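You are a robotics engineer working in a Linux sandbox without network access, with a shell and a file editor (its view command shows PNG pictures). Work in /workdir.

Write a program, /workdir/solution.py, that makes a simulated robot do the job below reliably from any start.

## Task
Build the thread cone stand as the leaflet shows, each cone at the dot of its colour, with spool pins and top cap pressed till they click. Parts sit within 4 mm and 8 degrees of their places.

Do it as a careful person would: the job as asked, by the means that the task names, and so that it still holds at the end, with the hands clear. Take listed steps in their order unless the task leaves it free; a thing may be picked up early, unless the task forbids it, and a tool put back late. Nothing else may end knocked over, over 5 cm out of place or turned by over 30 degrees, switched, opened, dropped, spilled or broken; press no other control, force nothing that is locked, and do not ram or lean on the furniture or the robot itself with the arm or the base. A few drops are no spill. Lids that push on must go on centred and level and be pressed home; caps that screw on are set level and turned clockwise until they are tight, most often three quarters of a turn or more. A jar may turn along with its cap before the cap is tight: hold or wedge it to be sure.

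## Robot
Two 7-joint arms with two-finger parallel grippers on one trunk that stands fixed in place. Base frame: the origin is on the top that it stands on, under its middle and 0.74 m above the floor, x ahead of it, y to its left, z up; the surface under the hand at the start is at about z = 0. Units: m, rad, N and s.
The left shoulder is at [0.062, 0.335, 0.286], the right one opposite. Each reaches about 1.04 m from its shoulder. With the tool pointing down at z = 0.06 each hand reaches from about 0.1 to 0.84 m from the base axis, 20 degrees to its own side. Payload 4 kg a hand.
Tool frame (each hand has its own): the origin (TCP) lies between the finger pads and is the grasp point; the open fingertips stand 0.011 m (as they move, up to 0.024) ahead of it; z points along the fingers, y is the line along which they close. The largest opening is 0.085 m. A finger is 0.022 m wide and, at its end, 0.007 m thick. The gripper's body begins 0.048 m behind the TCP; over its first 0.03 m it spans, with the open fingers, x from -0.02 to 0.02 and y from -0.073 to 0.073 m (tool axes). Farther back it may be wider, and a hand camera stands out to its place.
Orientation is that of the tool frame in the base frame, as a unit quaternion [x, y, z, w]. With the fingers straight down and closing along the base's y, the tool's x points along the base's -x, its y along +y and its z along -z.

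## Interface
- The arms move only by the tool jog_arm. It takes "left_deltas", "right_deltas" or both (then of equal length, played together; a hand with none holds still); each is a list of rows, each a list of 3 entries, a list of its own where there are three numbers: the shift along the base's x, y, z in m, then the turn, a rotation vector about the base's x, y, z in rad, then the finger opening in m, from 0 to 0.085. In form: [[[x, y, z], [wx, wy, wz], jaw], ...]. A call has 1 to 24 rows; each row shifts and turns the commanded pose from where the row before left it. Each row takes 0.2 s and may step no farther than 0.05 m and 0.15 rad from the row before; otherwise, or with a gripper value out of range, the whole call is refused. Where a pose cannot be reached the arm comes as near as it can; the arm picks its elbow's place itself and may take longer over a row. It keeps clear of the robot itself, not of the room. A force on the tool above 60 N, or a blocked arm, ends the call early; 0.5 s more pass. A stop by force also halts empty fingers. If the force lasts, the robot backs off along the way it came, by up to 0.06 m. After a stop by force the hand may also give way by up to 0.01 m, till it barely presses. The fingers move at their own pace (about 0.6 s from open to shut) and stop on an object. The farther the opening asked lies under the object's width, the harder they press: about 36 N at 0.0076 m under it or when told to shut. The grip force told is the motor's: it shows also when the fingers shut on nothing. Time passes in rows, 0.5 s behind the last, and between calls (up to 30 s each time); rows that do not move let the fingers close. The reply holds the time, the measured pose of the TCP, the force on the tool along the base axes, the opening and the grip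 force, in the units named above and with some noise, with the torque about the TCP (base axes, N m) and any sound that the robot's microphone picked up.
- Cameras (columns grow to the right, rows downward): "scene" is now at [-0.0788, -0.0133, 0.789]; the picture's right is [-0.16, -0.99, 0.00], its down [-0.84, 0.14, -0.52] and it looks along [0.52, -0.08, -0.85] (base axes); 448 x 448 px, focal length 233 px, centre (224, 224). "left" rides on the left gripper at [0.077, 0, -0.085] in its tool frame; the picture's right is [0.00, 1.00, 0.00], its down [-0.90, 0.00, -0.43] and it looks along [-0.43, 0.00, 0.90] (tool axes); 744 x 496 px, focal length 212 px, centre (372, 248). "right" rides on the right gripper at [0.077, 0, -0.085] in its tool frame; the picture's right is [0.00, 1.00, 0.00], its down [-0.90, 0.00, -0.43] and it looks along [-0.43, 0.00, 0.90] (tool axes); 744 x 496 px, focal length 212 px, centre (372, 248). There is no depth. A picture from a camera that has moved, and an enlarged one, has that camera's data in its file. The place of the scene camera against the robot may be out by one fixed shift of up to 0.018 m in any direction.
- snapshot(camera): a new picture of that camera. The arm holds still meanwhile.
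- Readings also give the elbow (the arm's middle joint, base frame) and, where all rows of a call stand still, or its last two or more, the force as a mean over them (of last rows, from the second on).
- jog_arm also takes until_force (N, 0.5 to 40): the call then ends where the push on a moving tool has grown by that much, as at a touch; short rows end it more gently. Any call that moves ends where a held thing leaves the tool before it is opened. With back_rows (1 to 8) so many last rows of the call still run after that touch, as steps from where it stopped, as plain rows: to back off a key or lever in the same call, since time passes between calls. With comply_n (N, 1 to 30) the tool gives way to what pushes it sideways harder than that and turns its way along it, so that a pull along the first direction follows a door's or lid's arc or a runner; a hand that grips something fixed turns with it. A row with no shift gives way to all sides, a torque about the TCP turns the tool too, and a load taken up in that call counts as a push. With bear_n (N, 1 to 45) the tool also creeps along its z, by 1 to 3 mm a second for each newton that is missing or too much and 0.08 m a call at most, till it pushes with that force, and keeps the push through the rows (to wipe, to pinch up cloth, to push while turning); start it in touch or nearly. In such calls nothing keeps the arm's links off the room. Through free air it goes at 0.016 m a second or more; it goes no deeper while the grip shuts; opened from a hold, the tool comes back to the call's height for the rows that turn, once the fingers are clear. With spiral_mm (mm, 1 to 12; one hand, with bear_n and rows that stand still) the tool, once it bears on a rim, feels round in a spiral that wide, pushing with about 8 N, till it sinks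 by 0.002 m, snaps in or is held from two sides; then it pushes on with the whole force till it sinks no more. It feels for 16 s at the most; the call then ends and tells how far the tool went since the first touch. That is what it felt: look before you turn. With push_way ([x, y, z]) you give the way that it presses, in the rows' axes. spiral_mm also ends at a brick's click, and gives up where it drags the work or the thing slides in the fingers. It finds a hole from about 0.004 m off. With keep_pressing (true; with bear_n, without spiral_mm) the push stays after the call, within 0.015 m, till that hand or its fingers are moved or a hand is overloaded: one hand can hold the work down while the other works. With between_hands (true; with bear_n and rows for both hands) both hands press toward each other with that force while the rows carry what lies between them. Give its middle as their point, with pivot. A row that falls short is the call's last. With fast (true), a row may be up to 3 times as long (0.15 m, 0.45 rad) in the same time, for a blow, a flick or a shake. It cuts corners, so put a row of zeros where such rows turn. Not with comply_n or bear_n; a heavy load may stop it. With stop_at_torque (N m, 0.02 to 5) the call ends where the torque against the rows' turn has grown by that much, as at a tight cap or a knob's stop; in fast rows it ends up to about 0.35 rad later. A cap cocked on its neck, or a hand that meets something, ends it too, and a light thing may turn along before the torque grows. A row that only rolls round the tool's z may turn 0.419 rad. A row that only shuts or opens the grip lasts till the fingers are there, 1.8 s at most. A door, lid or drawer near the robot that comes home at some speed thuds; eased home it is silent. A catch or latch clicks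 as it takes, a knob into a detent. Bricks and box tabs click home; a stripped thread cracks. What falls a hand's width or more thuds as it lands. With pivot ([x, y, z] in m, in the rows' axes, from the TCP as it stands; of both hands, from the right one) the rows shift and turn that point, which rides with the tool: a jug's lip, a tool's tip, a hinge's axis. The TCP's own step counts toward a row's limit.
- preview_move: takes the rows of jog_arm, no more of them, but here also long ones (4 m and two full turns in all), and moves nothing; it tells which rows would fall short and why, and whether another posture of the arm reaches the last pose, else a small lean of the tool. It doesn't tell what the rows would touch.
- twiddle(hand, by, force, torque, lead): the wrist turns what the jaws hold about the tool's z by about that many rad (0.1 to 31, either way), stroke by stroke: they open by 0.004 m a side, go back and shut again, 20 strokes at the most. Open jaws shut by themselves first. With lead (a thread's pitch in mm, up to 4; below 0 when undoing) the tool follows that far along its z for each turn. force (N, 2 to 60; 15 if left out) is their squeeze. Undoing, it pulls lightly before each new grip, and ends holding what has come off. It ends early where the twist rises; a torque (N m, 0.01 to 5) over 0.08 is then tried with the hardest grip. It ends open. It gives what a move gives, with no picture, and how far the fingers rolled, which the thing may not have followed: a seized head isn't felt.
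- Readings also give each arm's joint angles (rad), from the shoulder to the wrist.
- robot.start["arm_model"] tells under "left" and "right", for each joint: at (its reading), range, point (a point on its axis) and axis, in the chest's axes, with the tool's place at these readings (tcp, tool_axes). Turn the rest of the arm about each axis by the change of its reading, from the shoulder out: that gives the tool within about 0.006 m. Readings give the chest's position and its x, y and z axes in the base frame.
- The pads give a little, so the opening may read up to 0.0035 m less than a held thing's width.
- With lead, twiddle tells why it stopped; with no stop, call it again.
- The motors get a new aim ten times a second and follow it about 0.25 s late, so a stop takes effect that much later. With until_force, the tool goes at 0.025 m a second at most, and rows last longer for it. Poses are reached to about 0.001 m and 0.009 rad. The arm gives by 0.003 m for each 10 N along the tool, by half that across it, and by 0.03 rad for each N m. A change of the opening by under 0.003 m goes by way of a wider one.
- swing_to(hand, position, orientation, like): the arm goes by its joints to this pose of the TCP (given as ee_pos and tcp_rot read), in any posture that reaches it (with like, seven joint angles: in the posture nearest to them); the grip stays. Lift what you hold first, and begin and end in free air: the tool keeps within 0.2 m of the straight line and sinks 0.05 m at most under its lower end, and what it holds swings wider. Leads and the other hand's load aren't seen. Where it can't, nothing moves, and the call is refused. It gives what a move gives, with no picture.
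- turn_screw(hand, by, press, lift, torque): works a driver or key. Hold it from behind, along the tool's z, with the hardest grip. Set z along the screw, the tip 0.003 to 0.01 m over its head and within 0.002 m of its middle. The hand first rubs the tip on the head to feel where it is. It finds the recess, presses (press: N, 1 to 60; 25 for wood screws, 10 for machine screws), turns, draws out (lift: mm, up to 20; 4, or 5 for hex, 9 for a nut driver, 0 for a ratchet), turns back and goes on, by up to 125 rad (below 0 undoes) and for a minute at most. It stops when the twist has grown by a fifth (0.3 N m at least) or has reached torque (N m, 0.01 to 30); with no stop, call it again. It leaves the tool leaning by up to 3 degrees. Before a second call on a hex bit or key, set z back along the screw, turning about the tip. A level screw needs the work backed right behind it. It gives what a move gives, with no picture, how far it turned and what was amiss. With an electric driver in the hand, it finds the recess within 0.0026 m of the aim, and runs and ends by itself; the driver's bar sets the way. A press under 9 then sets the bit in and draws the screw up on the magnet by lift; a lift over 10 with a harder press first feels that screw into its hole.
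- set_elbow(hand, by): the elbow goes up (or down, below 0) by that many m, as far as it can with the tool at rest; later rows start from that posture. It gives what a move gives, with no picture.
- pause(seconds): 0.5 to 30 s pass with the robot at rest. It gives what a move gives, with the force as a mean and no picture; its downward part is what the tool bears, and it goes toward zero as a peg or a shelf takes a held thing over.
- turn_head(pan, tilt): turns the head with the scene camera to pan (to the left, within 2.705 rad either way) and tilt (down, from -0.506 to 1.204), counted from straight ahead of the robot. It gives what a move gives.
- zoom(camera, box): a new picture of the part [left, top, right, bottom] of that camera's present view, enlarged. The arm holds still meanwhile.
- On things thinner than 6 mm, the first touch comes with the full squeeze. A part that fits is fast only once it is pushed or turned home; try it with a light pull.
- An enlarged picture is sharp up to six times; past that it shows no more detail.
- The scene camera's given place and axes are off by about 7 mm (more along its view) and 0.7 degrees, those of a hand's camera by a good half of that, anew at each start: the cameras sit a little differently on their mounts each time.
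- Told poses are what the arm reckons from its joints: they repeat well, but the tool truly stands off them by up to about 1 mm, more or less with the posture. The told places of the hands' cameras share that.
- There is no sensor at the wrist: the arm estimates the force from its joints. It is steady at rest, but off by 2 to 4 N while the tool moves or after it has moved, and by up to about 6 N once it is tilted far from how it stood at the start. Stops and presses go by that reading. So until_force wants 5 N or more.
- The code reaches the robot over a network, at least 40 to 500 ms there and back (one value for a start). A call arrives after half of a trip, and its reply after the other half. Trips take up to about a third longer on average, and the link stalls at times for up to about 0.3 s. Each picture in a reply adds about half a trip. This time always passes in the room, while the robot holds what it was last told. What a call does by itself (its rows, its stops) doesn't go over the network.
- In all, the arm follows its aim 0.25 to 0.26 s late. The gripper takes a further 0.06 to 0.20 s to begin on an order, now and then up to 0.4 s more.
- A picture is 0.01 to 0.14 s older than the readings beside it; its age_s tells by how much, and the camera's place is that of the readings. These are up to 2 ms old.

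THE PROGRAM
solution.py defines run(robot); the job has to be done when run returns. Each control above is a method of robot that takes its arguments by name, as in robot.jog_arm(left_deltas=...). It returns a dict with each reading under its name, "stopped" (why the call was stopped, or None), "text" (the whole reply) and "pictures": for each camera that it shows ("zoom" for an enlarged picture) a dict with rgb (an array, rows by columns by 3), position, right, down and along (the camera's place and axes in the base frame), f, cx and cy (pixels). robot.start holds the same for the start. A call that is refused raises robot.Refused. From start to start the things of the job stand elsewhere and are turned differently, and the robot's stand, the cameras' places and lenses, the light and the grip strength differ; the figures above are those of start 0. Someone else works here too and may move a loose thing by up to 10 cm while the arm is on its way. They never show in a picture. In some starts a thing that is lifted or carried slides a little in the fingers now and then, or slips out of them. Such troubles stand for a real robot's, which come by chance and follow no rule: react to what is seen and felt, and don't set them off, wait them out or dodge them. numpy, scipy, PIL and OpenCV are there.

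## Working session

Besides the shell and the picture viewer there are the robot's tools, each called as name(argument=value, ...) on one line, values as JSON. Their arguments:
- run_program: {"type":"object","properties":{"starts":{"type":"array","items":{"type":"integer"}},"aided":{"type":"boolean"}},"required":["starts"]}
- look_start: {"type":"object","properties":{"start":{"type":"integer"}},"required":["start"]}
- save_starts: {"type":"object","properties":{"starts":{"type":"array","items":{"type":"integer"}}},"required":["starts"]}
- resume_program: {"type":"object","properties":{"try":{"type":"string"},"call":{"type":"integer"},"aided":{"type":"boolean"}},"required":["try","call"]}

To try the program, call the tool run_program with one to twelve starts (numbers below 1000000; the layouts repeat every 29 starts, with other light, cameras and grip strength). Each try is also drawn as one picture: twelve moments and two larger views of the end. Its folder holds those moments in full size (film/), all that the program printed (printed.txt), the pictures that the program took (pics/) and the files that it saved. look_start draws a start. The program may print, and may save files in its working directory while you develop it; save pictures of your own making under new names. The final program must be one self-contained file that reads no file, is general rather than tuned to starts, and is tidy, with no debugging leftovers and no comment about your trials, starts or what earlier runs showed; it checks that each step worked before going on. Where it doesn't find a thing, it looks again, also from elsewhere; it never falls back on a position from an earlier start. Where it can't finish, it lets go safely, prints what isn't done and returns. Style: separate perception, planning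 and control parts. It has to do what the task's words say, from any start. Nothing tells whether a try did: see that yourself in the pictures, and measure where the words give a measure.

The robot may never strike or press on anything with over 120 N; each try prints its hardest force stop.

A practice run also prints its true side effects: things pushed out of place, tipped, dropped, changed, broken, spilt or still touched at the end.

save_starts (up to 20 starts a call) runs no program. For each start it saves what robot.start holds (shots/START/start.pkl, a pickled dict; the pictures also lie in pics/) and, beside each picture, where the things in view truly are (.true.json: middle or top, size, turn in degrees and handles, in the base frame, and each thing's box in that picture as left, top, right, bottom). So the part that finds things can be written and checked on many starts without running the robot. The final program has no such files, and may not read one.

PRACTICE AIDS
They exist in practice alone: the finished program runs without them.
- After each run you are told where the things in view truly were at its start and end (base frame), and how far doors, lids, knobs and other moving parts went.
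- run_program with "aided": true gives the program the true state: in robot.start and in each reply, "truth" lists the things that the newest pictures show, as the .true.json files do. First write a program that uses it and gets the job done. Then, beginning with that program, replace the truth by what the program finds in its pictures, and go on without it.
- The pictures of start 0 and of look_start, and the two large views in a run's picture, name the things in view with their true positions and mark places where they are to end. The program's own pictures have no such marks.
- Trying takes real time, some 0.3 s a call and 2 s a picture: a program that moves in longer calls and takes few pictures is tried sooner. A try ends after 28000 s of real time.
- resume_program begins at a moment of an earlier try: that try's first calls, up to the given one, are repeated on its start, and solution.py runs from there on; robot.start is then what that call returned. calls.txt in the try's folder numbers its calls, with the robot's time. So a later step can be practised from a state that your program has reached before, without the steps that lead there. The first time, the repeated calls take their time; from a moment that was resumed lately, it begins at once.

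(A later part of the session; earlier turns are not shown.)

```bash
        whether it is home."""
        home = goal @ arm.load.held.inverse()
        for offset in np.r_[[np.zeros(3)], circle(0.0014, 0, 5)]:
            tool = home.shifted(offset)
            arm.go(tool.shifted((step.entry + 0.005) * Z))
            arm.clicked = False
            arm.feel(tool.shifted(-0.004 * Z), 6, 0.002 + 0.03 * step.entry)
            if step.clicks:
                arm.feel(tool.shifted(-0.016 * Z), 24, 0.001)
                if arm.clicked:
                    return True
            else:
                if arm.pose.p[2] - home.p[2] > 0.0025:
                    arm.feel(tool.shifted(-0.006 * Z), 11, 0.002)
                if arm.pose.p[2] - home.p[2] < 0.005:
                    return True
            arm.go(arm.aim.at_height(home.p[2] + step.entry + 0.005))
        return False

    def install(self, step):
        arm = next((arm for arm in self.arms if arm.load), None) or self.fetch(step)
        goal = self.sight_in(arm, step)
        if not self.slide_in(arm, step, goal):
            raise Trouble(f"the {step.kind.name} did not go in")
        arm.release()
        arm.go(hovering(arm.aim))
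        shape = step.kind.shape
        view = self.eyes.take(arm.side, around(shape, goal, 0.012))
        fit = fit_shape(shape, goal, [view], [0.0015, 0.0015, 0.001, 0.008, 0.008, 0], screens=self.bench.bodies())
        if fit.support < 0.25:
            raise Trouble(f"the {step.kind.name} is not on its seat")
        self.bench.note_seated(step, Pose(fit.pose.p, goal.R).at_height(goal.p[2]))

    def recover(self):
        """Puts the arms and the bench in order after a trouble."""
        for arm in self.arms:
            if arm.load and arm.width < 0.4 * arm.load.width:
                self.lost_at, arm.load = arm.pose.p, None
                arm.grip(OPEN)

    def build(self):
        self.lost_at = None
        self.survey()
        for step in self.steps:
            for attempts_left in reversed(range(5)):
                try:
                    self.install(step)
                    break
                except Trouble as trouble:
                    print(f"Trouble: {trouble}.")
                    self.recover()
                    if not attempts_left:
                        raise


def run(robot):
    builder = Builder(robot)
    try:
        builder.build()
        print("The stand is built.")
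    except Trouble as trouble:
        print(f"Stopped: {trouble}.")
    for arm in builder.arms:
        builder.park(arm)
E
python3 - <<'E'
p='/workdir/src/g_bench.py'; s=open(p).read()
s=s.replace("    inspected: bool = False\n","    inspected: bool = False\n    staged: int = 0\n")
s=s.replace('''class Bench:
    """What''','''def refit(view, thing, screens):
    """A close fit of a thing whose pose is well known."""
    spin = 0 if thing.kind.round and abs(thing.pose.axis[2]) > 0.8 else min(0.03, 0.0015 / thing.kind.shape.radius)
    return fit_shape(*thing.body, [view], [0.002, 0.002, 0.0003, 0.003, 0.003, spin], screens=screens)


class Bench:
    """What''')
open(p,'w').write(s)
p='/workdir/src/e_colour.py'; s=open(p).read()
s=s.replace("    return upright(fit.pose.p * [1, 1, 0], fit.pose.yaw) if fit.support > 0.2 else None","    return fit.pose if fit.support > 0.2 else None")
open(p,'w').write(s)
E
cat > dev/trace.py <<'E'


# ---- development tracing (not part of the final program)
import pickle, time, traceback
np.set_printoptions(precision=4,suppress=True,linewidth=170)
_T={'t':0.0,'n':0,'pic':0,'views':[],'truth':{},'last':''}
def _log(*a): print(f"[{_T['t']:.0f}s c{_T['n']} p{_T['pic']}]",*a,flush=True)
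def _mm(v): return (np.asarray(v)*1000).round(1)
class _Spy:
    def __init__(s,robot): s._r=robot; s.start=robot.start; s.Refused=robot.Refused
    def __getattr__(s,name):
        f=getattr(s._r,name)
        def call(**k):
            r=f(**k); _T['n']+=1; _T['t']=r.get('time_s',_T['t']); _T['pic']+=len(r.get('pictures') or {})
            keys=('time_s','left_','right_','chest','head ','left joints','right joints','Picture','picture')
            ex=[l for l in r['text'].split('\n') if l and not l.startswith(keys)]
            if name=='preview_move':
                if 'every row is in reach' not in r['text']: _log('   preview:',r['text'][:260].replace('\n',' | '))
            elif name in('jog_arm','set_elbow','swing_to'):
                ex=[l[:150] for l in ex if not('until_force' in k and l.startswith('stopped in row') and 'touch' in l.lower())]
                if ex: _log('   ',name,{a:b for a,b in k.items() if 'deltas' not in a},ex)
                _T['reply']=r
            if r.get('truth'):
                now=[(t['name'],np.array(t['centre']),t['tilt']) for t in r['truth']]
                _T['truth']=now
            return r
        return call
def _wrap(cls,name,before=None,after=None):
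    f=getattr(cls,name) if isinstance(cls,type) else cls[name]
    def g(*a,**k):
        if before: before(*a,**k)
        t=time.process_time(); r=f(*a,**k)
        if after: after(r,time.process_time()-t,*a,**k)
        return r
    if isinstance(cls,type): setattr(cls,name,g)
    else: cls[name]=g
def _take(v,dt,self,cam,pts=None):
    _T['views'].append(dict(pic=_T['pic'],cam=cam,zoom=pts is not None,mount=self.mounts.get(cam) and (np.array(self.mounts[cam].p),np.array(self.mounts[cam].R)),mat=self.mat[cam],
        arms={s:(np.array(a.pose.p),np.array(a.pose.R),a.width,a.joints) for s,a in self.arms.items()},truth=_T['truth']))
    v.number=len(_T['views'])-1
_wrap(Eyes,'take',after=_take)
_FITS=[]
def _fit(r,dt,shape,pose,views,spread,*a,**k):
    nm=next((n for n,s in [(x.name,x.shape) for x in [PIN,LOWER_MAST,UPPER_MAST]+LOOSE_PARTS]+[('plate',PLATE),('board',BOARD),('peg',BAR_WITH_PEG)] if s is shape),'?')
    caller=traceback.extract_stack(limit=3)[0].name
    if caller not in('fit_part','find_plate','calibrate','<genexpr>'):
        _FITS.append((getattr(views[0],'number',-1),caller,nm,np.array(pose.p),np.array(pose.R),np.array(r.pose.p),np.array(r.pose.R),r.support))
        _log(f'   fit {caller} {nm} v{getattr(views[0],"number",-1)} d',_mm(r.pose.p-pose.p),'rot',(rotvec_of(r.pose.R@pose.R.T)*57.3).round(1),f'sup {r.support:.2f} shown {r.shown:.2f}')
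_wrap(globals(),'fit_shape',after=_fit)
def _th(t): return f'{t.kind.name}({t.middle[0]:.3f},{t.middle[1]:.3f},{t.middle[2]:.3f} T{np.degrees(t.pose.tilt):.0f} r{t.rating:.2f})'
def _things(b): _log('things:',*[_th(t) for t in b.things if t.state=='loose'])
_wrap(Builder,'survey',after=lambda r,dt,b:(_log('survey cpu',round(dt,1),'board',b.bench.board.p,b.bench.board.yaw.round(3),'scene',_mm(b.eyes.mounts['scene'].p),[s.kind.name for s in b.steps[8:12]]),_things(b.bench)))
_wrap(Builder,'calibrate',after=lambda r,dt,b,a:_log('calibrated',a.side,len(r),_mm(b.eyes.mounts[a.side].p),rotvec_of(b.eyes.mounts[a.side].R),'plate',b.bench.plate.p,b.bench.plate.yaw.round(4)))
_wrap(Builder,'install',before=lambda b,s:_log('== STEP',s.kind.name,s.x))
_wrap(Builder,'look_at',before=lambda b,a,pts,*r,**k:_log('  look',a.side,pts.mean(0).round(3)))
def _ch(r,dt,b,s):
    t,ways,stage=r; w=ways[0]
    _log('  choose',_th(t),'insp' if t.inspected else '',w.arm.side,f'cost {w.cost:.1f} pitch {np.degrees(np.pi-w.held.tilt):.0f} tooltilt {np.degrees(np.pi-w.grasp.tilt):.0f} held',_mm(w.held.p),'STAGE' if stage else '',f'cpu {dt:.1f}')
_wrap(Builder,'choose',after=_ch)
def _insp(r,dt,b,v,t):
    _FITS.append((v.number,'inspect',t.kind.name,np.array(t.pose.p),np.array(t.pose.R),np.array(t.pose.p),np.array(t.pose.R),t.rating)); _log('  inspected',f'v{v.number}',_th(t),f'cpu {dt:.1f}')
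_wrap(Bench,'inspect',after=_insp)
_wrap(Bench,'forget',before=lambda b,t,ghost=False:_log('  forget',_th(t),'ghost' if ghost else '') if traceback.extract_stack(limit=3)[0].name!='take' else None)
_wrap(Builder,'take',after=lambda r,dt,b,t,w:_log('  take',r,'width',w[0].arm.width,'q',w[0].arm.joints.round(1)))
_wrap(Builder,'slide_in',before=lambda b,a,s,g:_T.update(home=g@a.load.held.inverse()),after=lambda r,dt,b,a,s,g:(_log('  slide_in',r,'q',a.joints.round(1)),_T.pop('home')))
_wrap(Arm,'feel',after=lambda r,dt,a,p,f,*x:_log('   feel',f,r,_mm(a.pose.p-_T.get('home',p).p),'F',_T['reply'][a.side+'_ft_force']) if r or 'home' in _T else None)
_run=run
def run(robot):
    try: _run(_Spy(robot))
    finally:
        pickle.dump((_T['views'],_FITS),open('trace.pkl','wb')); _log('end, cpu',round(time.process_time()))
E
cat > dev/survey_only.py <<'E'

Builder.install=lambda self,step:None
E
./dev/build.sh dev/trace.py dev/survey_only.py && python3 -c "exec(open('solution.py').read())"
```

```text
(no output)
```

run_program(starts=[1])

```text
start 1: the program crashed; ended at 35 s after 30 calls; force stops 0; side effects: none; picture: runs/011_start1/film.png
truly, at the start (base frame, m): cone holder middle [0.231, 0.337, 0.023], turned -74.0 degrees; yellow thread cone middle [0.471, -0.147, 0.062], turned 96.0 degrees; cone holder middle [0.492, 0.416, 0.023], turned -61.0 degrees; red thread cone middle [0.405, -0.289, 0.059], turned 25.0 degrees; cone holder middle [0.133, 0.135, 0.017], turned 98.0 degrees; green thread cone middle [0.344, 0.406, 0.062], turned 63.0 degrees; cone holder middle [0.155, -0.208, 0.021], turned -93.0 degrees; blue thread cone middle [0.5, 0.281, 0.062], turned 171.0 degrees; lower mast middle [0.451, 0.105, 0.059], turned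 -90.0 degrees; mast joiner middle [0.438, 0.312, 0.03], turned -96.0 degrees; upper mast middle [0.451, 0.055, 0.058], turned -90.0 degrees; thread guide bar middle [0.216, 0.08, 0.011], turned -88.0 degrees; spool pin middle [0.451, 0.205, 0.051], turned -90.0 degrees; spool pin middle [0.451, 0.155, 0.051], turned -90.0 degrees; spool pin middle [0.451, 0.005, 0.051], turned -90.0 degrees; spool pin middle [0.451, -0.045, 0.051], turned -90.0 degrees
truly, at the end (base frame, m): cone holder middle [0.231, 0.337, 0.023], turned -74.0 degrees; yellow thread cone middle [0.471, -0.147, 0.062], turned 96.0 degrees; cone holder middle [0.492, 0.416, 0.023], turned -61.0 degrees; red thread cone middle [0.405, -0.289, 0.059], turned 25.0 degrees; cone holder middle [0.133, 0.135, 0.017], turned 98.0 degrees; green thread cone middle [0.344, 0.406, 0.062], turned 63.0 degrees; cone holder middle [0.155, -0.208, 0.021], turned -93.0 degrees; blue thread cone middle [0.5, 0.281, 0.062], turned 171.0 degrees; lower mast middle [0.451, 0.105, 0.059], turned -90.0 degrees; mast joiner middle [0.438, 0.312, 0.03], turned -96.0 degrees; upper mast middle [0.451, 0.055, 0.058], turned -90.0 degrees; thread guide bar middle [0.216, 0.08, 0.011], turned -88.0 degrees; spool pin middle [0.451, 0.205, 0.051], turned -90.0 degrees; spool pin middle [0.451, 0.155, 0.051], turned -90.0 degrees; spool pin middle [0.451, 0.005, 0.051], turned -90.0 degrees; spool pin middle [0.451, -0.045, 0.051], turned -90.0 degrees
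pproached as far as the arm can: row 1']
[15s c17 p10]    fit find_board board v0 d [-3.2  4.   9.3] rot [0.1 1.2 0. ] sup 0.68 shown 0.93
[15s c17 p10]    fit find_stand board v0 d [-3.9  0.4  4.6] rot [-0.9  0.7 -0.6] sup 0.66 shown 0.43
[15s c17 p10]   look left [0.35  0.074 0.024]
[25s c22 p12]   look left [0.35  0.074 0.024]
[31s c26 p14]   look left [0.35  0.074 0.024]
[35s c30 p16] calibrated left 3 [-1.5 -0.7  6.2] [ 0.0057 -0.0019 -0.0144] plate [0.3304 0.0801 0.006 ] -1.5744
[35s c30 p16]    fit survey board v11 d [1.8 0.2 0. ] rot [0.  0.  0.4] sup 0.47 shown 0.77
[35s c30 p16] survey cpu 14.3 board [0.3551 0.0807 0.    ] -1.579 scene [ 4.7 55.7  3.2] ['yellow cone', 'red cone', 'green cone', 'blue cone']
[35s c30 p16] things: cone holder(0.152,-0.209,0.019 T13 r0.79) top cap(0.227,-0.150,0.017 T90 r0.80) red cone(0.402,-0.287,0.056 T6 r0.65) cone holder(0.231,0.337,0.022 T0 r0.82) cone holder(0.528,-0.490,0.018 T96 r0.40) top cap(0.351,-0.475,0.011 T90 r0.40) top cap(0.033,-0.473,0.010 T0 r0.39) green cone(0.345,0.408,0.061 T0 r0.74) guide bar(0.216,0.080,0.011 T0 r0.75) guide bar(0.272,0.683,0.005 T0 r0.46) blue cone(0.502,0.281,0.061 T0 r0.70) yellow cone(0.470,-0.149,0.061 T0 r0.67) mast joiner(0.219,-0.002,0.016 T90 r0.53) mast joiner(0.143,0.136,0.010 T90 r0.53) mast joiner(0.224,0.063,0.016 T90 r0.53) mast joiner(0.222,0.159,0.016 T90 r0.52) mast joiner(0.438,0.311,0.030 T0 r0.75) cone holder(0.132,0.135,0.016 T0 r0.76) cone holder(0.562,-0.112,0.019 T102 r0.47) cone holder(0.558,0.217,0.018 T98 r0.44) cone holder(0.564,0.257,0.018 T109 r0.50) mast joiner(0.221,0.099,0.016 T90 r0.52) mast joiner(0.492,0.403,0.016 T91 r0.47) mast joiner(0.238,0.321,0.030 T0 r0.41) cone holder(1.054,0.414,0.018 T96 r0.40) cone holder(0.327,0.087,0.067 T13 r0.39) cone holder(0.778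,0.354,0.018 T96 r0.58) cone holder(0.492,0.415,0.022 T0 r0.83)
The stand is built.
[35s c30 p16] end, cpu 15
Traceback (most recent call last):
  File "solution.py", line 1819, in run
    try: _run(_Spy(robot))
         ~~~~^^^^^^^^^^^^^
  File "solution.py", line 1750, in run
    builder.park(arm)
    ~~~~~~~~~~~~^^^^^
  File "solution.py", line 1456, in park
    raise Trouble(f"the {arm.side} arm finds no way back")
<run_path>.Trouble: the left arm finds no way back
```

```bash
cd /workdir && wc -l src/* solution.py && cut -c1-330 runs/011_start1/printed.txt | head -20; cat runs/011_start1/calls.txt | tr '\n' ';'
```

```text
    18 src/a_head.py
   243 src/b_geometry.py
   137 src/c_shapes.py
   177 src/d_fit.py
   113 src/e_colour.py
   124 src/f_parts.py
   187 src/g_bench.py
    92 src/h_chain.py
   234 src/i_plan.py
    94 src/m_control.py
   331 src/p_job.py
  1823 solution.py
  3573 total
[6s c3 p0]     set_elbow {'hand': 'left', 'by': 0.15} ['left hand out of reach, approached as far as the arm can: row 1']
[14s c6 p0]     set_elbow {'hand': 'right', 'by': 0.15} ['right hand out of reach, approached as far as the arm can: row 1']
[15s c17 p10]    fit find_board board v0 d [-3.2  4.   9.3] rot [0.1 1.2 0. ] sup 0.68 shown 0.93
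[15s c17 p10]    fit find_stand board v0 d [-3.9  0.4  4.6] rot [-0.9  0.7 -0.6] sup 0.66 shown 0.43
[15s c17 p10]   look left [0.35  0.074 0.024]
[25s c22 p12]   look left [0.35  0.074 0.024]
[31s c26 p14]   look left [0.35  0.074 0.024]
[35s c30 p16] calibrated left 3 [-1.5 -0.7  6.2] [ 0.0057 -0.0019 -0.0144] plate [0.3304 0.0801 0.006 ] -1.5744
[35s c30 p16]    fit survey board v11 d [1.8 0.2 0. ] rot [0.  0.  0.4] sup 0.47 shown 0.77
[35s c30 p16] survey cpu 14.3 board [0.3551 0.0807 0.    ] -1.579 scene [ 4.7 55.7  3.2] ['yellow cone', 'red cone', 'green cone', 'blue cone']
[35s c30 p16] things: cone holder(0.152,-0.209,0.019 T13 r0.79) top cap(0.227,-0.150,0.017 T90 r0.80) red cone(0.402,-0.287,0.056 T6 r0.65) cone holder(0.231,0.337,0.022 T0 r0.82) cone holder(0.528,-0.490,0.018 T96 r0.40) top cap(0.351,-0.475,0.011 T90 r0.40) top cap(0.033,-0.473,0.010 T0 r0.39) green cone(0.345,0.408,0.061 T0 r
The stand is built.
[35s c30 p16] end, cpu 15
Traceback (most recent call last):
  File "solution.py", line 1819, in run
    try: _run(_Spy(robot))
1 1.3 s jog_arm;2 4.1 s jog_arm;3 6.4 s set_elbow;4 7.5 s jog_arm;5 12.5 s jog_arm;6 13.5 s set_elbow;7 14.8 s turn_head;8 15.0 s snapshot;9 15.3 s zoom;10 15.7 s zoom;11 16.0 s zoom;12 16.4 s zoom;13 16.7 s zoom;14 17.1 s zoom;15 17.4 s zoom;16 17.7 s zoom;17 18.1 s zoom;18 18.9 s preview_move;19 23.8 s jog_arm;20 24.9 s jog_arm;21 25.1 s zoom;22 25.5 s snapshot;23 26.0 s preview_move;24 30.8 s jog_arm;25 31.0 s zoom;26 31.3 s snapshot;27 31.9 s preview_move;28 34.6 s jog_arm;29 34.8 s zoom;30 35.1 s snapshot;
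```

```bash
cd /workdir && ls && ls src dev runs && wc -l src/*.py && cat dev/build.sh && cat src/a_head.py src/b_geometry.py src/c_shapes.py
```

```text
dev
m1.png
m2.png
m_scene.png
pics
runs
shots
solution.py
src
src_old
start0
dev:
ba0.py
build.sh
cal0.pkl
cols.py
dims.py
exp1.py
exp2.py
exp3.py
exp_base.py
lay.py
lib.py
meas.py
show.py
survey_only.py
t1.py
t2.py
trace.py

runs:
002_start1
003_start0
004_start0
005_start0
006_start0
007_start0
008_start0
009_start1
010_start1
011_start1

src:
a_head.py
b_geometry.py
c_shapes.py
d_fit.py
e_colour.py
f_parts.py
g_bench.py
h_chain.py
i_plan.py
m_control.py
p_job.py
   18 src/a_head.py
  243 src/b_geometry.py
  137 src/c_shapes.py
  177 src/d_fit.py
  113 src/e_colour.py
  124 src/f_parts.py
  187 src/g_bench.py
   92 src/h_chain.py
  234 src/i_plan.py
   94 src/m_control.py
  331 src/p_job.py
 1750 total
#!/bin/bash
# usage: build.sh [extra files...]
cd /workdir; cat src/[a-y]_*.py "$@" > solution.py; python3 -c "import ast;ast.parse(open('solution.py').read())"
"""Builds the thread cone stand of the leaflet.

The file has five parts: geometry (poses, solids, the parts' shapes), perception (pictures to
poses), planning (reach, clearance, choice of grasps), control (the arms) and the job itself.
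Lengths are in metres and angles in radians; poses are in the base frame unless named otherwise.
"""
import functools
import itertools
from collections import namedtuple
from dataclasses import dataclass

import cv2
import numpy as np
from scipy.ndimage import maximum_filter1d
from scipy.optimize import least_squares
from scipy.spatial import ConvexHull
from scipy.spatial.transform import Rotation

# ======================================================================================
# Geometry
# ======================================================================================

X, Y, Z = np.eye(3)


def unit(v):
    return np.asarray(v, float) / np.maximum(np.linalg.norm(v, axis=-1, keepdims=True), 1e-12)


def rot(rotvec):
    return Rotation.from_rotvec(rotvec).as_matrix()


def rotvec_of(matrix):
    return Rotation.from_matrix(matrix).as_rotvec()


def angle_of(matrix):
    return np.arccos(np.clip((np.trace(matrix, axis1=-2, axis2=-1) - 1) / 2, -1, 1))


def rot_between(a, b):
    """The least rotation that takes the unit vector a to the unit vector b."""
    axis = np.cross(a, b)
    return rot(unit(axis) * np.arctan2(np.linalg.norm(axis), a @ b))


def wrap(angle, period=2 * np.pi):
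    return (angle + period / 2) % period - period / 2


def compass(count, span=2 * np.pi):
    return np.arange(count) * span / count


class Pose:
    """A place p and an orientation R, whose columns are the frame's axes; or an array of them."""

    def __init__(self, p=(0, 0, 0), R=np.eye(3)):
        p, R = np.asarray(p, float), np.asarray(R, float)
        batch = np.broadcast_shapes(p.shape[:-1], R.shape[:-2])
        self.p, self.R = np.broadcast_to(p, batch + (3,)), np.broadcast_to(R, batch + (3, 3))

    def __matmul__(self, other):
        return Pose(self.p + (self.R @ other.p[..., None])[..., 0], self.R @ other.R)

    def __getitem__(self, index):
        return Pose(self.p[index], self.R[index])

    def flat(self):
        return Pose(self.p.reshape(-1, 3), self.R.reshape(-1, 3, 3))

    def inverse(self):
        back = self.R.swapaxes(-1, -2)
        return Pose(-(back @ self.p[..., None])[..., 0], back)

    def to_world(self, points):
        return np.asarray(points) @ self.R.swapaxes(-1, -2) + (self.p[..., None, :] if self.p.ndim > 1 else self.p)

    def to_local(self, points):
        return (np.asarray(points) - self.p) @ self.R

    def shifted(self, by):
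        return Pose(self.p + by, self.R)

    def at_height(self, z):
        return self.shifted(np.multiply.outer(z - self.p[..., 2], Z))

    def turned_about(self, point, turn):
        return Pose(point + turn @ (self.p - point), turn @ self.R)

    @property
    def axis(self):
        return self.R[..., 2]

    @property
    def tilt(self):
        return np.arccos(np.clip(self.R[..., 2, 2], -1, 1))

    @property
    def yaw(self):
        return np.arctan2(self.R[..., 1, 0], self.R[..., 0, 0])


def stack(poses):
    poses = [pose.flat() for pose in poses]
    return Pose(np.concatenate([pose.p for pose in poses]), np.concatenate([pose.R for pose in poses]))


def upright(p, yaw=0.0):
    return Pose(p, rot(np.multiply.outer(yaw, Z)))


def circle(radius, z, count=24, centre=(0, 0)):
    a = compass(count)
    return np.c_[centre[0] + radius * np.cos(a), centre[1] + radius * np.sin(a), np.full(count, z)]


def rectangle(hx, hy, z, centre=(0, 0)):
    return np.array([[centre[0] + sx * hx, centre[1] + sy * hy, z]
                     for sx, sy in ((-1, -1), (1, -1), (1, 1), (-1, 1))])


def outline(corners):
    """The sides of a closed polygon, as pairs of end points."""
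    return list(zip(corners, np.roll(corners, -1, axis=0)))


class Solid:
    """A convex body, with the straight edges, rims and cone walls that show in a picture."""

    def __init__(self, corners, lines=(), rings=(), walls=()):
        self.corners = np.asarray(corners, float)
        hull = ConvexHull(self.corners)
        self.planes, self.triangles = np.unique(hull.equations.round(7), axis=0), self.corners[hull.simplices]
        self.lines, self.rings, self.walls = list(lines), list(rings), list(walls)

    def distance(self, points):
        """A lower bound of each point's distance from the body; below 0 inside it."""
        return (points @ self.planes[:, :3].T + self.planes[:, 3]).max(axis=-1)

    def hides(self, points, eye, skin):
        """Whether the body, grown by skin, lies between each point and the eye."""
        start = points @ self.planes[:, :3].T + self.planes[:, 3] - skin
        slope = (eye - points) @ self.planes[:, :3].T
        cross = -start / np.where(np.abs(slope) < 1e-12, 1e-12, slope)
        enter = np.where(slope < 0, cross, 0).max(axis=-1).clip(0)
        leave = np.where(slope >= 0, cross, 1).min(axis=-1).clip(None, 1)
        return enter < leave

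    def surface(self, spacing):
        """Points spread over the surface; corners come first."""
        count = int(np.ptp(self.corners, axis=0).max() / spacing * 1.5) + 1
        shares = np.array([(i, j, count - i - j) for i in range(count + 1) for j in range(count + 1 - i)]) / count
        points = np.r_[self.corners, (shares @ self.triangles).reshape(-1, 3)]
        return points[np.unique(np.rint(points / spacing), axis=0, return_index=True)[1]]


def block(hx, hy, z0, z1, centre=(0, 0)):
    low, high = rectangle(hx, hy, z0, centre), rectangle(hx, hy, z1, centre)
    return Solid(np.r_[low, high], lines=outline(low) + outline(high) + list(zip(low, high)))


def turned(profile, rims=(0, -1), count=24):
    """A convex body of revolution from (radius, z) pairs; rims lists the ones with a sharp edge."""
    return Solid(np.concatenate([circle(r, z, count) for r, z in profile]),
                 rings=[(*profile[i], 0, 0) for i in rims], walls=list(zip(profile, profile[1:])))


def prism(half_x, profile):
    return Solid([(x, y, z) for x in (-half_x, half_x) for y, z in profile])


def rod(a, b, radius):
    """A thick straight piece with rounded ends."""
    ball = np.concatenate([circle(0.7, -0.7, 4), circle(1, 0, 8), circle(0.7, 0.7, 4), [Z, -Z]]) * radius
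    return Solid(np.r_[ball + a, ball + b])


class Shape:
    """A rigid thing: solids and marks (circles and lines on their faces), z up from its foot."""

    def __init__(self, solids, rings=(), lines=()):
        self.solids = solids
        self.rings = [r for s in solids for r in s.rings] + list(rings)
        self.lines = [line for s in solids for line in s.lines] + list(lines)
        self.walls = [w for s in solids for w in s.walls]
        self.corners = np.concatenate([s.corners for s in solids])
        self.height = self.corners[:, 2].max()
        self.middle = Z * self.height / 2
        self.radius = np.linalg.norm(self.corners - self.middle, axis=1).max()

    def surface(self):
        return np.concatenate([s.surface(0.005) for s in self.solids])

    def edges(self, eye, spacing):
        """Points along the edges that show from the eye (own frame), and their directions."""
        lines = list(self.lines)
        for (r0, z0), (r1, z1) in self.walls:
            cosine = (r0 + (r1 - r0) * (eye[2] - z0) / (z1 - z0)) / max(np.hypot(*eye[:2]), 1e-9)
            if abs(cosine) < 1:
                for a in np.arctan2(eye[1], eye[0]) + np.array([-1, 1]) * np.arccos(cosine):
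                    out = np.array([np.cos(a), np.sin(a), 0])
                    lines.append((r0 * out + z0 * Z, r1 * out + z1 * Z))
        points, directions = [], []
        for a, b in lines:
            count = int(np.clip(np.linalg.norm(b - a) / spacing, 2, 40))
            points.append(a + np.outer((np.arange(count) + 0.7) / (count + 0.4), b - a))
            directions.append(np.tile(unit(b - a), (count, 1)))
        for r, z, x, y in self.rings:
            ring = circle(r, z, int(np.clip(2 * np.pi * r / spacing, 12, 90)), (x, y))
            points.append(ring)
            directions.append(np.cross(Z, ring - [x, y, z]) / r)
        points, directions = np.concatenate(points), np.concatenate(directions)
        shown = ~self.hides(points, eye, -0.00005)
        return points[shown], directions[shown]

    def hides(self, points, eye, skin):
        return np.any([s.hides(points, eye, skin) for s in self.solids], axis=0)

    def distance(self, points):
        return np.min([s.distance(points) for s in self.solids], axis=0)


class Relief:
    """The height of what stands on each spot of the table; bodies are (shape, pose) pairs."""

    CORNER, EXTENT = np.array([-0.3, -0.9]), np.array([1.6, 1.8])

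    def __init__(self, bodies, margin, floor=0.0):
        self.cell = max(0.0015, margin / 4)
        self.heights = np.full((self.EXTENT / self.cell).astype(int), floor + margin, np.float32)
        for shape, pose in bodies:
            for solid in shape.solids:
                self._raise(solid, pose, margin)

    def _index(self, points):
        return np.rint((points[..., :2] - self.CORNER) / self.cell).astype(int).clip(0, np.add(self.heights.shape, -1))

    def _raise(self, solid, pose, margin):
        corners = pose.to_world(solid.corners)
        low, high = self._index(corners.min(axis=0) - margin), self._index(corners.max(axis=0) + margin) + 1
        x, y = (self.CORNER[i] + self.cell * np.arange(low[i], high[i]) for i in (0, 1))
        normals = solid.planes[:, :3] @ pose.R.T
        rise = np.where(np.abs(normals[:, 2]) < 1e-6, 1e-6, normals[:, 2])
        z = (margin - solid.planes[:, 3] + normals @ pose.p
             - x[:, None, None] * normals[:, 0] - y[:, None] * normals[:, 1]) / rise
        top = np.minimum(z[..., rise > 0].min(axis=-1), corners[:, 2].max() + margin)
        patch = self.heights[low[0]:high[0], low[1]:high[1]]
        np.maximum(patch, np.where(top > z[..., rise < 0].max(axis=-1), top, 0), out=patch)

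    def under(self, points):
        index = self._index(points)
        return self.heights[index[..., 0], index[..., 1]]

    def lack(self, points):
        """How far each set of points must rise to be clear; below 0 where it is."""
        return (self.under(points) - points[..., 2]).max(axis=-1)


COLOURS = ("yellow", "red", "green", "blue")

# The project board, a pink mat with a rack: x runs along the rack, y points to the leaflet.
MAT_TOP = 0.006
MAT_HALF = (0.336, 0.195)
RACK_Y = 0.095
PIN_SLOTS, MAST_SLOTS = (-0.125, -0.075, 0.075, 0.125), (-0.025, 0.025)
PIN_SLOT_FLOOR = 0.013
BOARD = Shape([block(*MAT_HALF, 0, MAT_TOP)]
              + [block(half, 0.018, MAT_TOP - 0.001, 0.0265, (side * x, RACK_Y))
                 for half, x in ((0.02, 0.025), (0.046, 0.097)) for side in (-1, 1)])
LEAFLET = Shape([prism(0.215, [(0.2, 0), (0.352, 0.27), (0.365, 0.27), (0.4, 0)])])

# The base plate: its origin is under the mast socket, x runs along the row of holes and y points
# away from the coloured dots.
PLATE_TOP, SOCKET_TOP = 0.018, 0.044
HOLES_X = (-0.118, -0.048, 0.048, 0.118)
DOTS_Y, DOT_RADIUS = -0.039, 0.006
PLATE = Shape([block(0.155, 0.044, 0, PLATE_TOP, (0, -0.004)), block(0.012, 0.012, PLATE_TOP - 0.001, SOCKET_TOP)],
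              rings=[(r, PLATE_TOP, x, y) for x in HOLES_X for r, y in ((0.003, 0), (DOT_RADIUS, DOTS_Y))],
              lines=outline(rectangle(0.0063, 0.0063, SOCKET_TOP)))

BAR_SOLIDS = [block(0.132, 0.008, 0.0001, 0.0099), block(0.012, 0.011, 0, 0.01)]
BAR_EYELETS = [(r, z, x, 0) for x in HOLES_X for r in (0.0027, 0.0056) for z in (0, 0.01)]
BAR_WITH_PEG = Shape(BAR_SOLIDS + [turned([(0.003, 0.009), (0.003, 0.0173), (0.0019, 0.0187)], rims=(2,))],
                     rings=BAR_EYELETS)


@dataclass(eq=False)
class Kind:
    """A sort of part.

    The fingers may hold it between the heights of zone and aim at the height grip, where it is
    width thick. It looks the same in so many turns round its axis, and upside down if two_ended;
    on its side its axis dips by slope. Slim parts do not stand by themselves. The first solid of
    its shape is of the material.
    """
    name: str
    shape: Shape
    material: str
    width: float
    grip: float
    zone: tuple
    turns: int = 24
    two_ended: bool = False
    slope: float = 0.0
    slim: bool = False

    @property
    def round(self):
        return self.turns > 4

    def symmetries(self):
        turns = upright(np.zeros(3), compass(self.turns))
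        return stack([turns] + [turns @ Pose(Z * self.shape.height, rot(np.pi * Y))] * self.two_ended)


PIN = Kind("spool pin", Shape([turned([(0.0045, 0.012), (0.0045, 0.0718), (0.003, 0.075)], rims=(0, 2)),
                               turned([(0.003, 0), (0.003, 0.013)], rims=(0,))]),
           "steel", 0.009, 0.063, (0.04, 0.072), slim=True)
HOLDER = Kind("cone holder", Shape([turned([(0.0201, 0), (0.01655, 0.034)])],
                                   rings=[(0.0049, z, 0, 0) for z in (0, 0.034)]),
              "grey", 0.04, 0.019, (0.004, 0.034), slope=0.104)
CONE_SHAPE = Shape([turned([(0.0262, 0.0069), (0.0295, 0.0126), (0.0215, 0.0957), (0.019, 0.099)], rims=(1, 3)),
                    turned([(0.025, 0), (0.0129, 0.112)])], rings=[(0.0099, 0.112, 0, 0)])
CONES = {colour: Kind(colour + " cone", CONE_SHAPE, colour, 0.048, 0.083, (0.05, 0.096), slope=0.096)
         for colour in COLOURS}
LOWER_MAST = Kind("lower mast", Shape([block(0.006, 0.006, 0, 0.105)]),
                  "steel", 0.012, 0.093, (0.06, 0.105), turns=4, two_ended=True, slim=True)
JOINER = Kind("mast joiner", Shape([block(0.01, 0.01, 0, 0.048)],
                                   lines=outline(rectangle(0.0064, 0.0064, 0)) + outline(rectangle(0.0064, 0.0064, 0.048))),
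              "black", 0.02, 0.034, (0.012, 0.048), turns=4, two_ended=True)
UPPER_MAST = Kind("upper mast", Shape([block(0.006, 0.006, 0, 0.0843), block(0.0042, 0.0042, 0.084, 0.0935),
                                       turned([(0.003, 0.093), (0.003, 0.1016), (0.0019, 0.103)], rims=(2,))]),
                  "steel", 0.012, 0.071, (0.04, 0.084), turns=4, slim=True)
BAR = Kind("guide bar", Shape(BAR_SOLIDS, rings=BAR_EYELETS,
                              lines=outline(rectangle(0.0045, 0.0045, 0)) + outline(rectangle(0.0045, 0.0045, 0.01))),
           "black", 0.022, 0.005, (0, 0.01), turns=2, two_ended=True)
CAP = Kind("top cap", Shape([turned([(0.011, 0), (0.011, 0.016), (0.01, 0.018), (0.007, 0.02)], rims=(0, 1))],
                            rings=[(0.0032, 0, 0, 0)]),
           "brass", 0.022, 0.010, (0.001, 0.016))
LOOSE_PARTS = [HOLDER] * 4 + list(CONES.values()) + [JOINER, BAR, CAP]
TALLEST = 0.125

# One step of the leaflet: the part's foot ends at (x, 0, z) in the plate's frame, after sliding
# down by entry; on is the step whose part takes it up, or None for the plate itself.
Step = namedtuple("Step", "kind x z entry on clicks", defaults=(None, False))


def leaflet_steps(dot_colours):
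    pins = [Step(PIN, x, 0.006, 0.012, clicks=True) for x in HOLES_X]
    holders = [Step(HOLDER, pin.x, PLATE_TOP, 0.063, pin) for pin in pins]
    cones = [Step(CONES[colour], pin.x, PLATE_TOP, 0.063, pin) for pin, colour in zip(pins, dot_colours)]
    lower = Step(LOWER_MAST, 0, PLATE_TOP, 0.026)
    joiner = Step(JOINER, 0, 0.101, 0.022, lower)
    upper = Step(UPPER_MAST, 0, 0.127, 0.022, joiner)
    bar = Step(BAR, 0, 0.2115, 0.0185, upper)
    cap = Step(CAP, 0, 0.2215, 0.0087, bar, clicks=True)
    return pins + holders + cones + [lower, joiner, upper, bar, cap]


# The robot's own head post and arm columns.
POST = Shape([turned([(0.046, 0), (0.046, 0.08)], count=12), block(0.078, 0.028, 0.07, 0.115),
              rod([0, 0, 0.1], [-0.08, 0, 0.72], 0.025)])
COLUMNS = Shape([rod([0.06, y, 0], [0.06, y, 0.3], 0.055) for y in (-0.333, 0.333)])


def fingertip_reach(opening):
    """How far the fingertips stand ahead of the TCP."""
    return np.sqrt(0.057 ** 2 - (opening / 2 - 0.006) ** 2) - 0.0328


@functools.lru_cache(maxsize=None)
def finger_shape(millimetres):
    """The pads, their links and the palm in the tool frame, at an opening."""
    gap, tip = millimetres / 2000, fingertip_reach(millimetres / 1000)
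    pad = [(gap, tip), (gap + 0.0075, tip), (gap + 0.014, tip - 0.008), (gap + 0.014, tip - 0.0375), (gap, tip - 0.0375)]
    links = [(gap, tip - 0.037), (gap + 0.016, tip - 0.036), (gap + 0.033, tip - 0.046),
             (0.064 + gap / 4, -0.09), (0, -0.1), (0, -0.048)]
    return Shape([prism(half, [(side * y, z) for y, z in profile])
                  for half, profile in ((0.011, pad), (0.019, links)) for side in (-1, 1)])


WRIST = Shape([turned([(0.045, -0.3), (0.038, -0.22), (0.038, -0.098)], count=12),
               block(0.03, 0.017, -0.12, -0.082, (0.07, 0)), block(0.014, 0.025, -0.122, -0.082, (-0.043, 0)),
               block(0.024, 0.047, -0.17, -0.136, (0.058, 0))])


@functools.lru_cache(maxsize=None)
def hand_points(*openings):
    """Points on the hand in the tool frame, with the fingers at each of the openings (mm)."""
    fingers = [solid.surface(0.007 if i < 2 else 0.014)
               for opening in openings for i, solid in enumerate(finger_shape(opening).solids)]
    return np.concatenate(fingers + [solid.surface(0.02) for solid in WRIST.solids])
```

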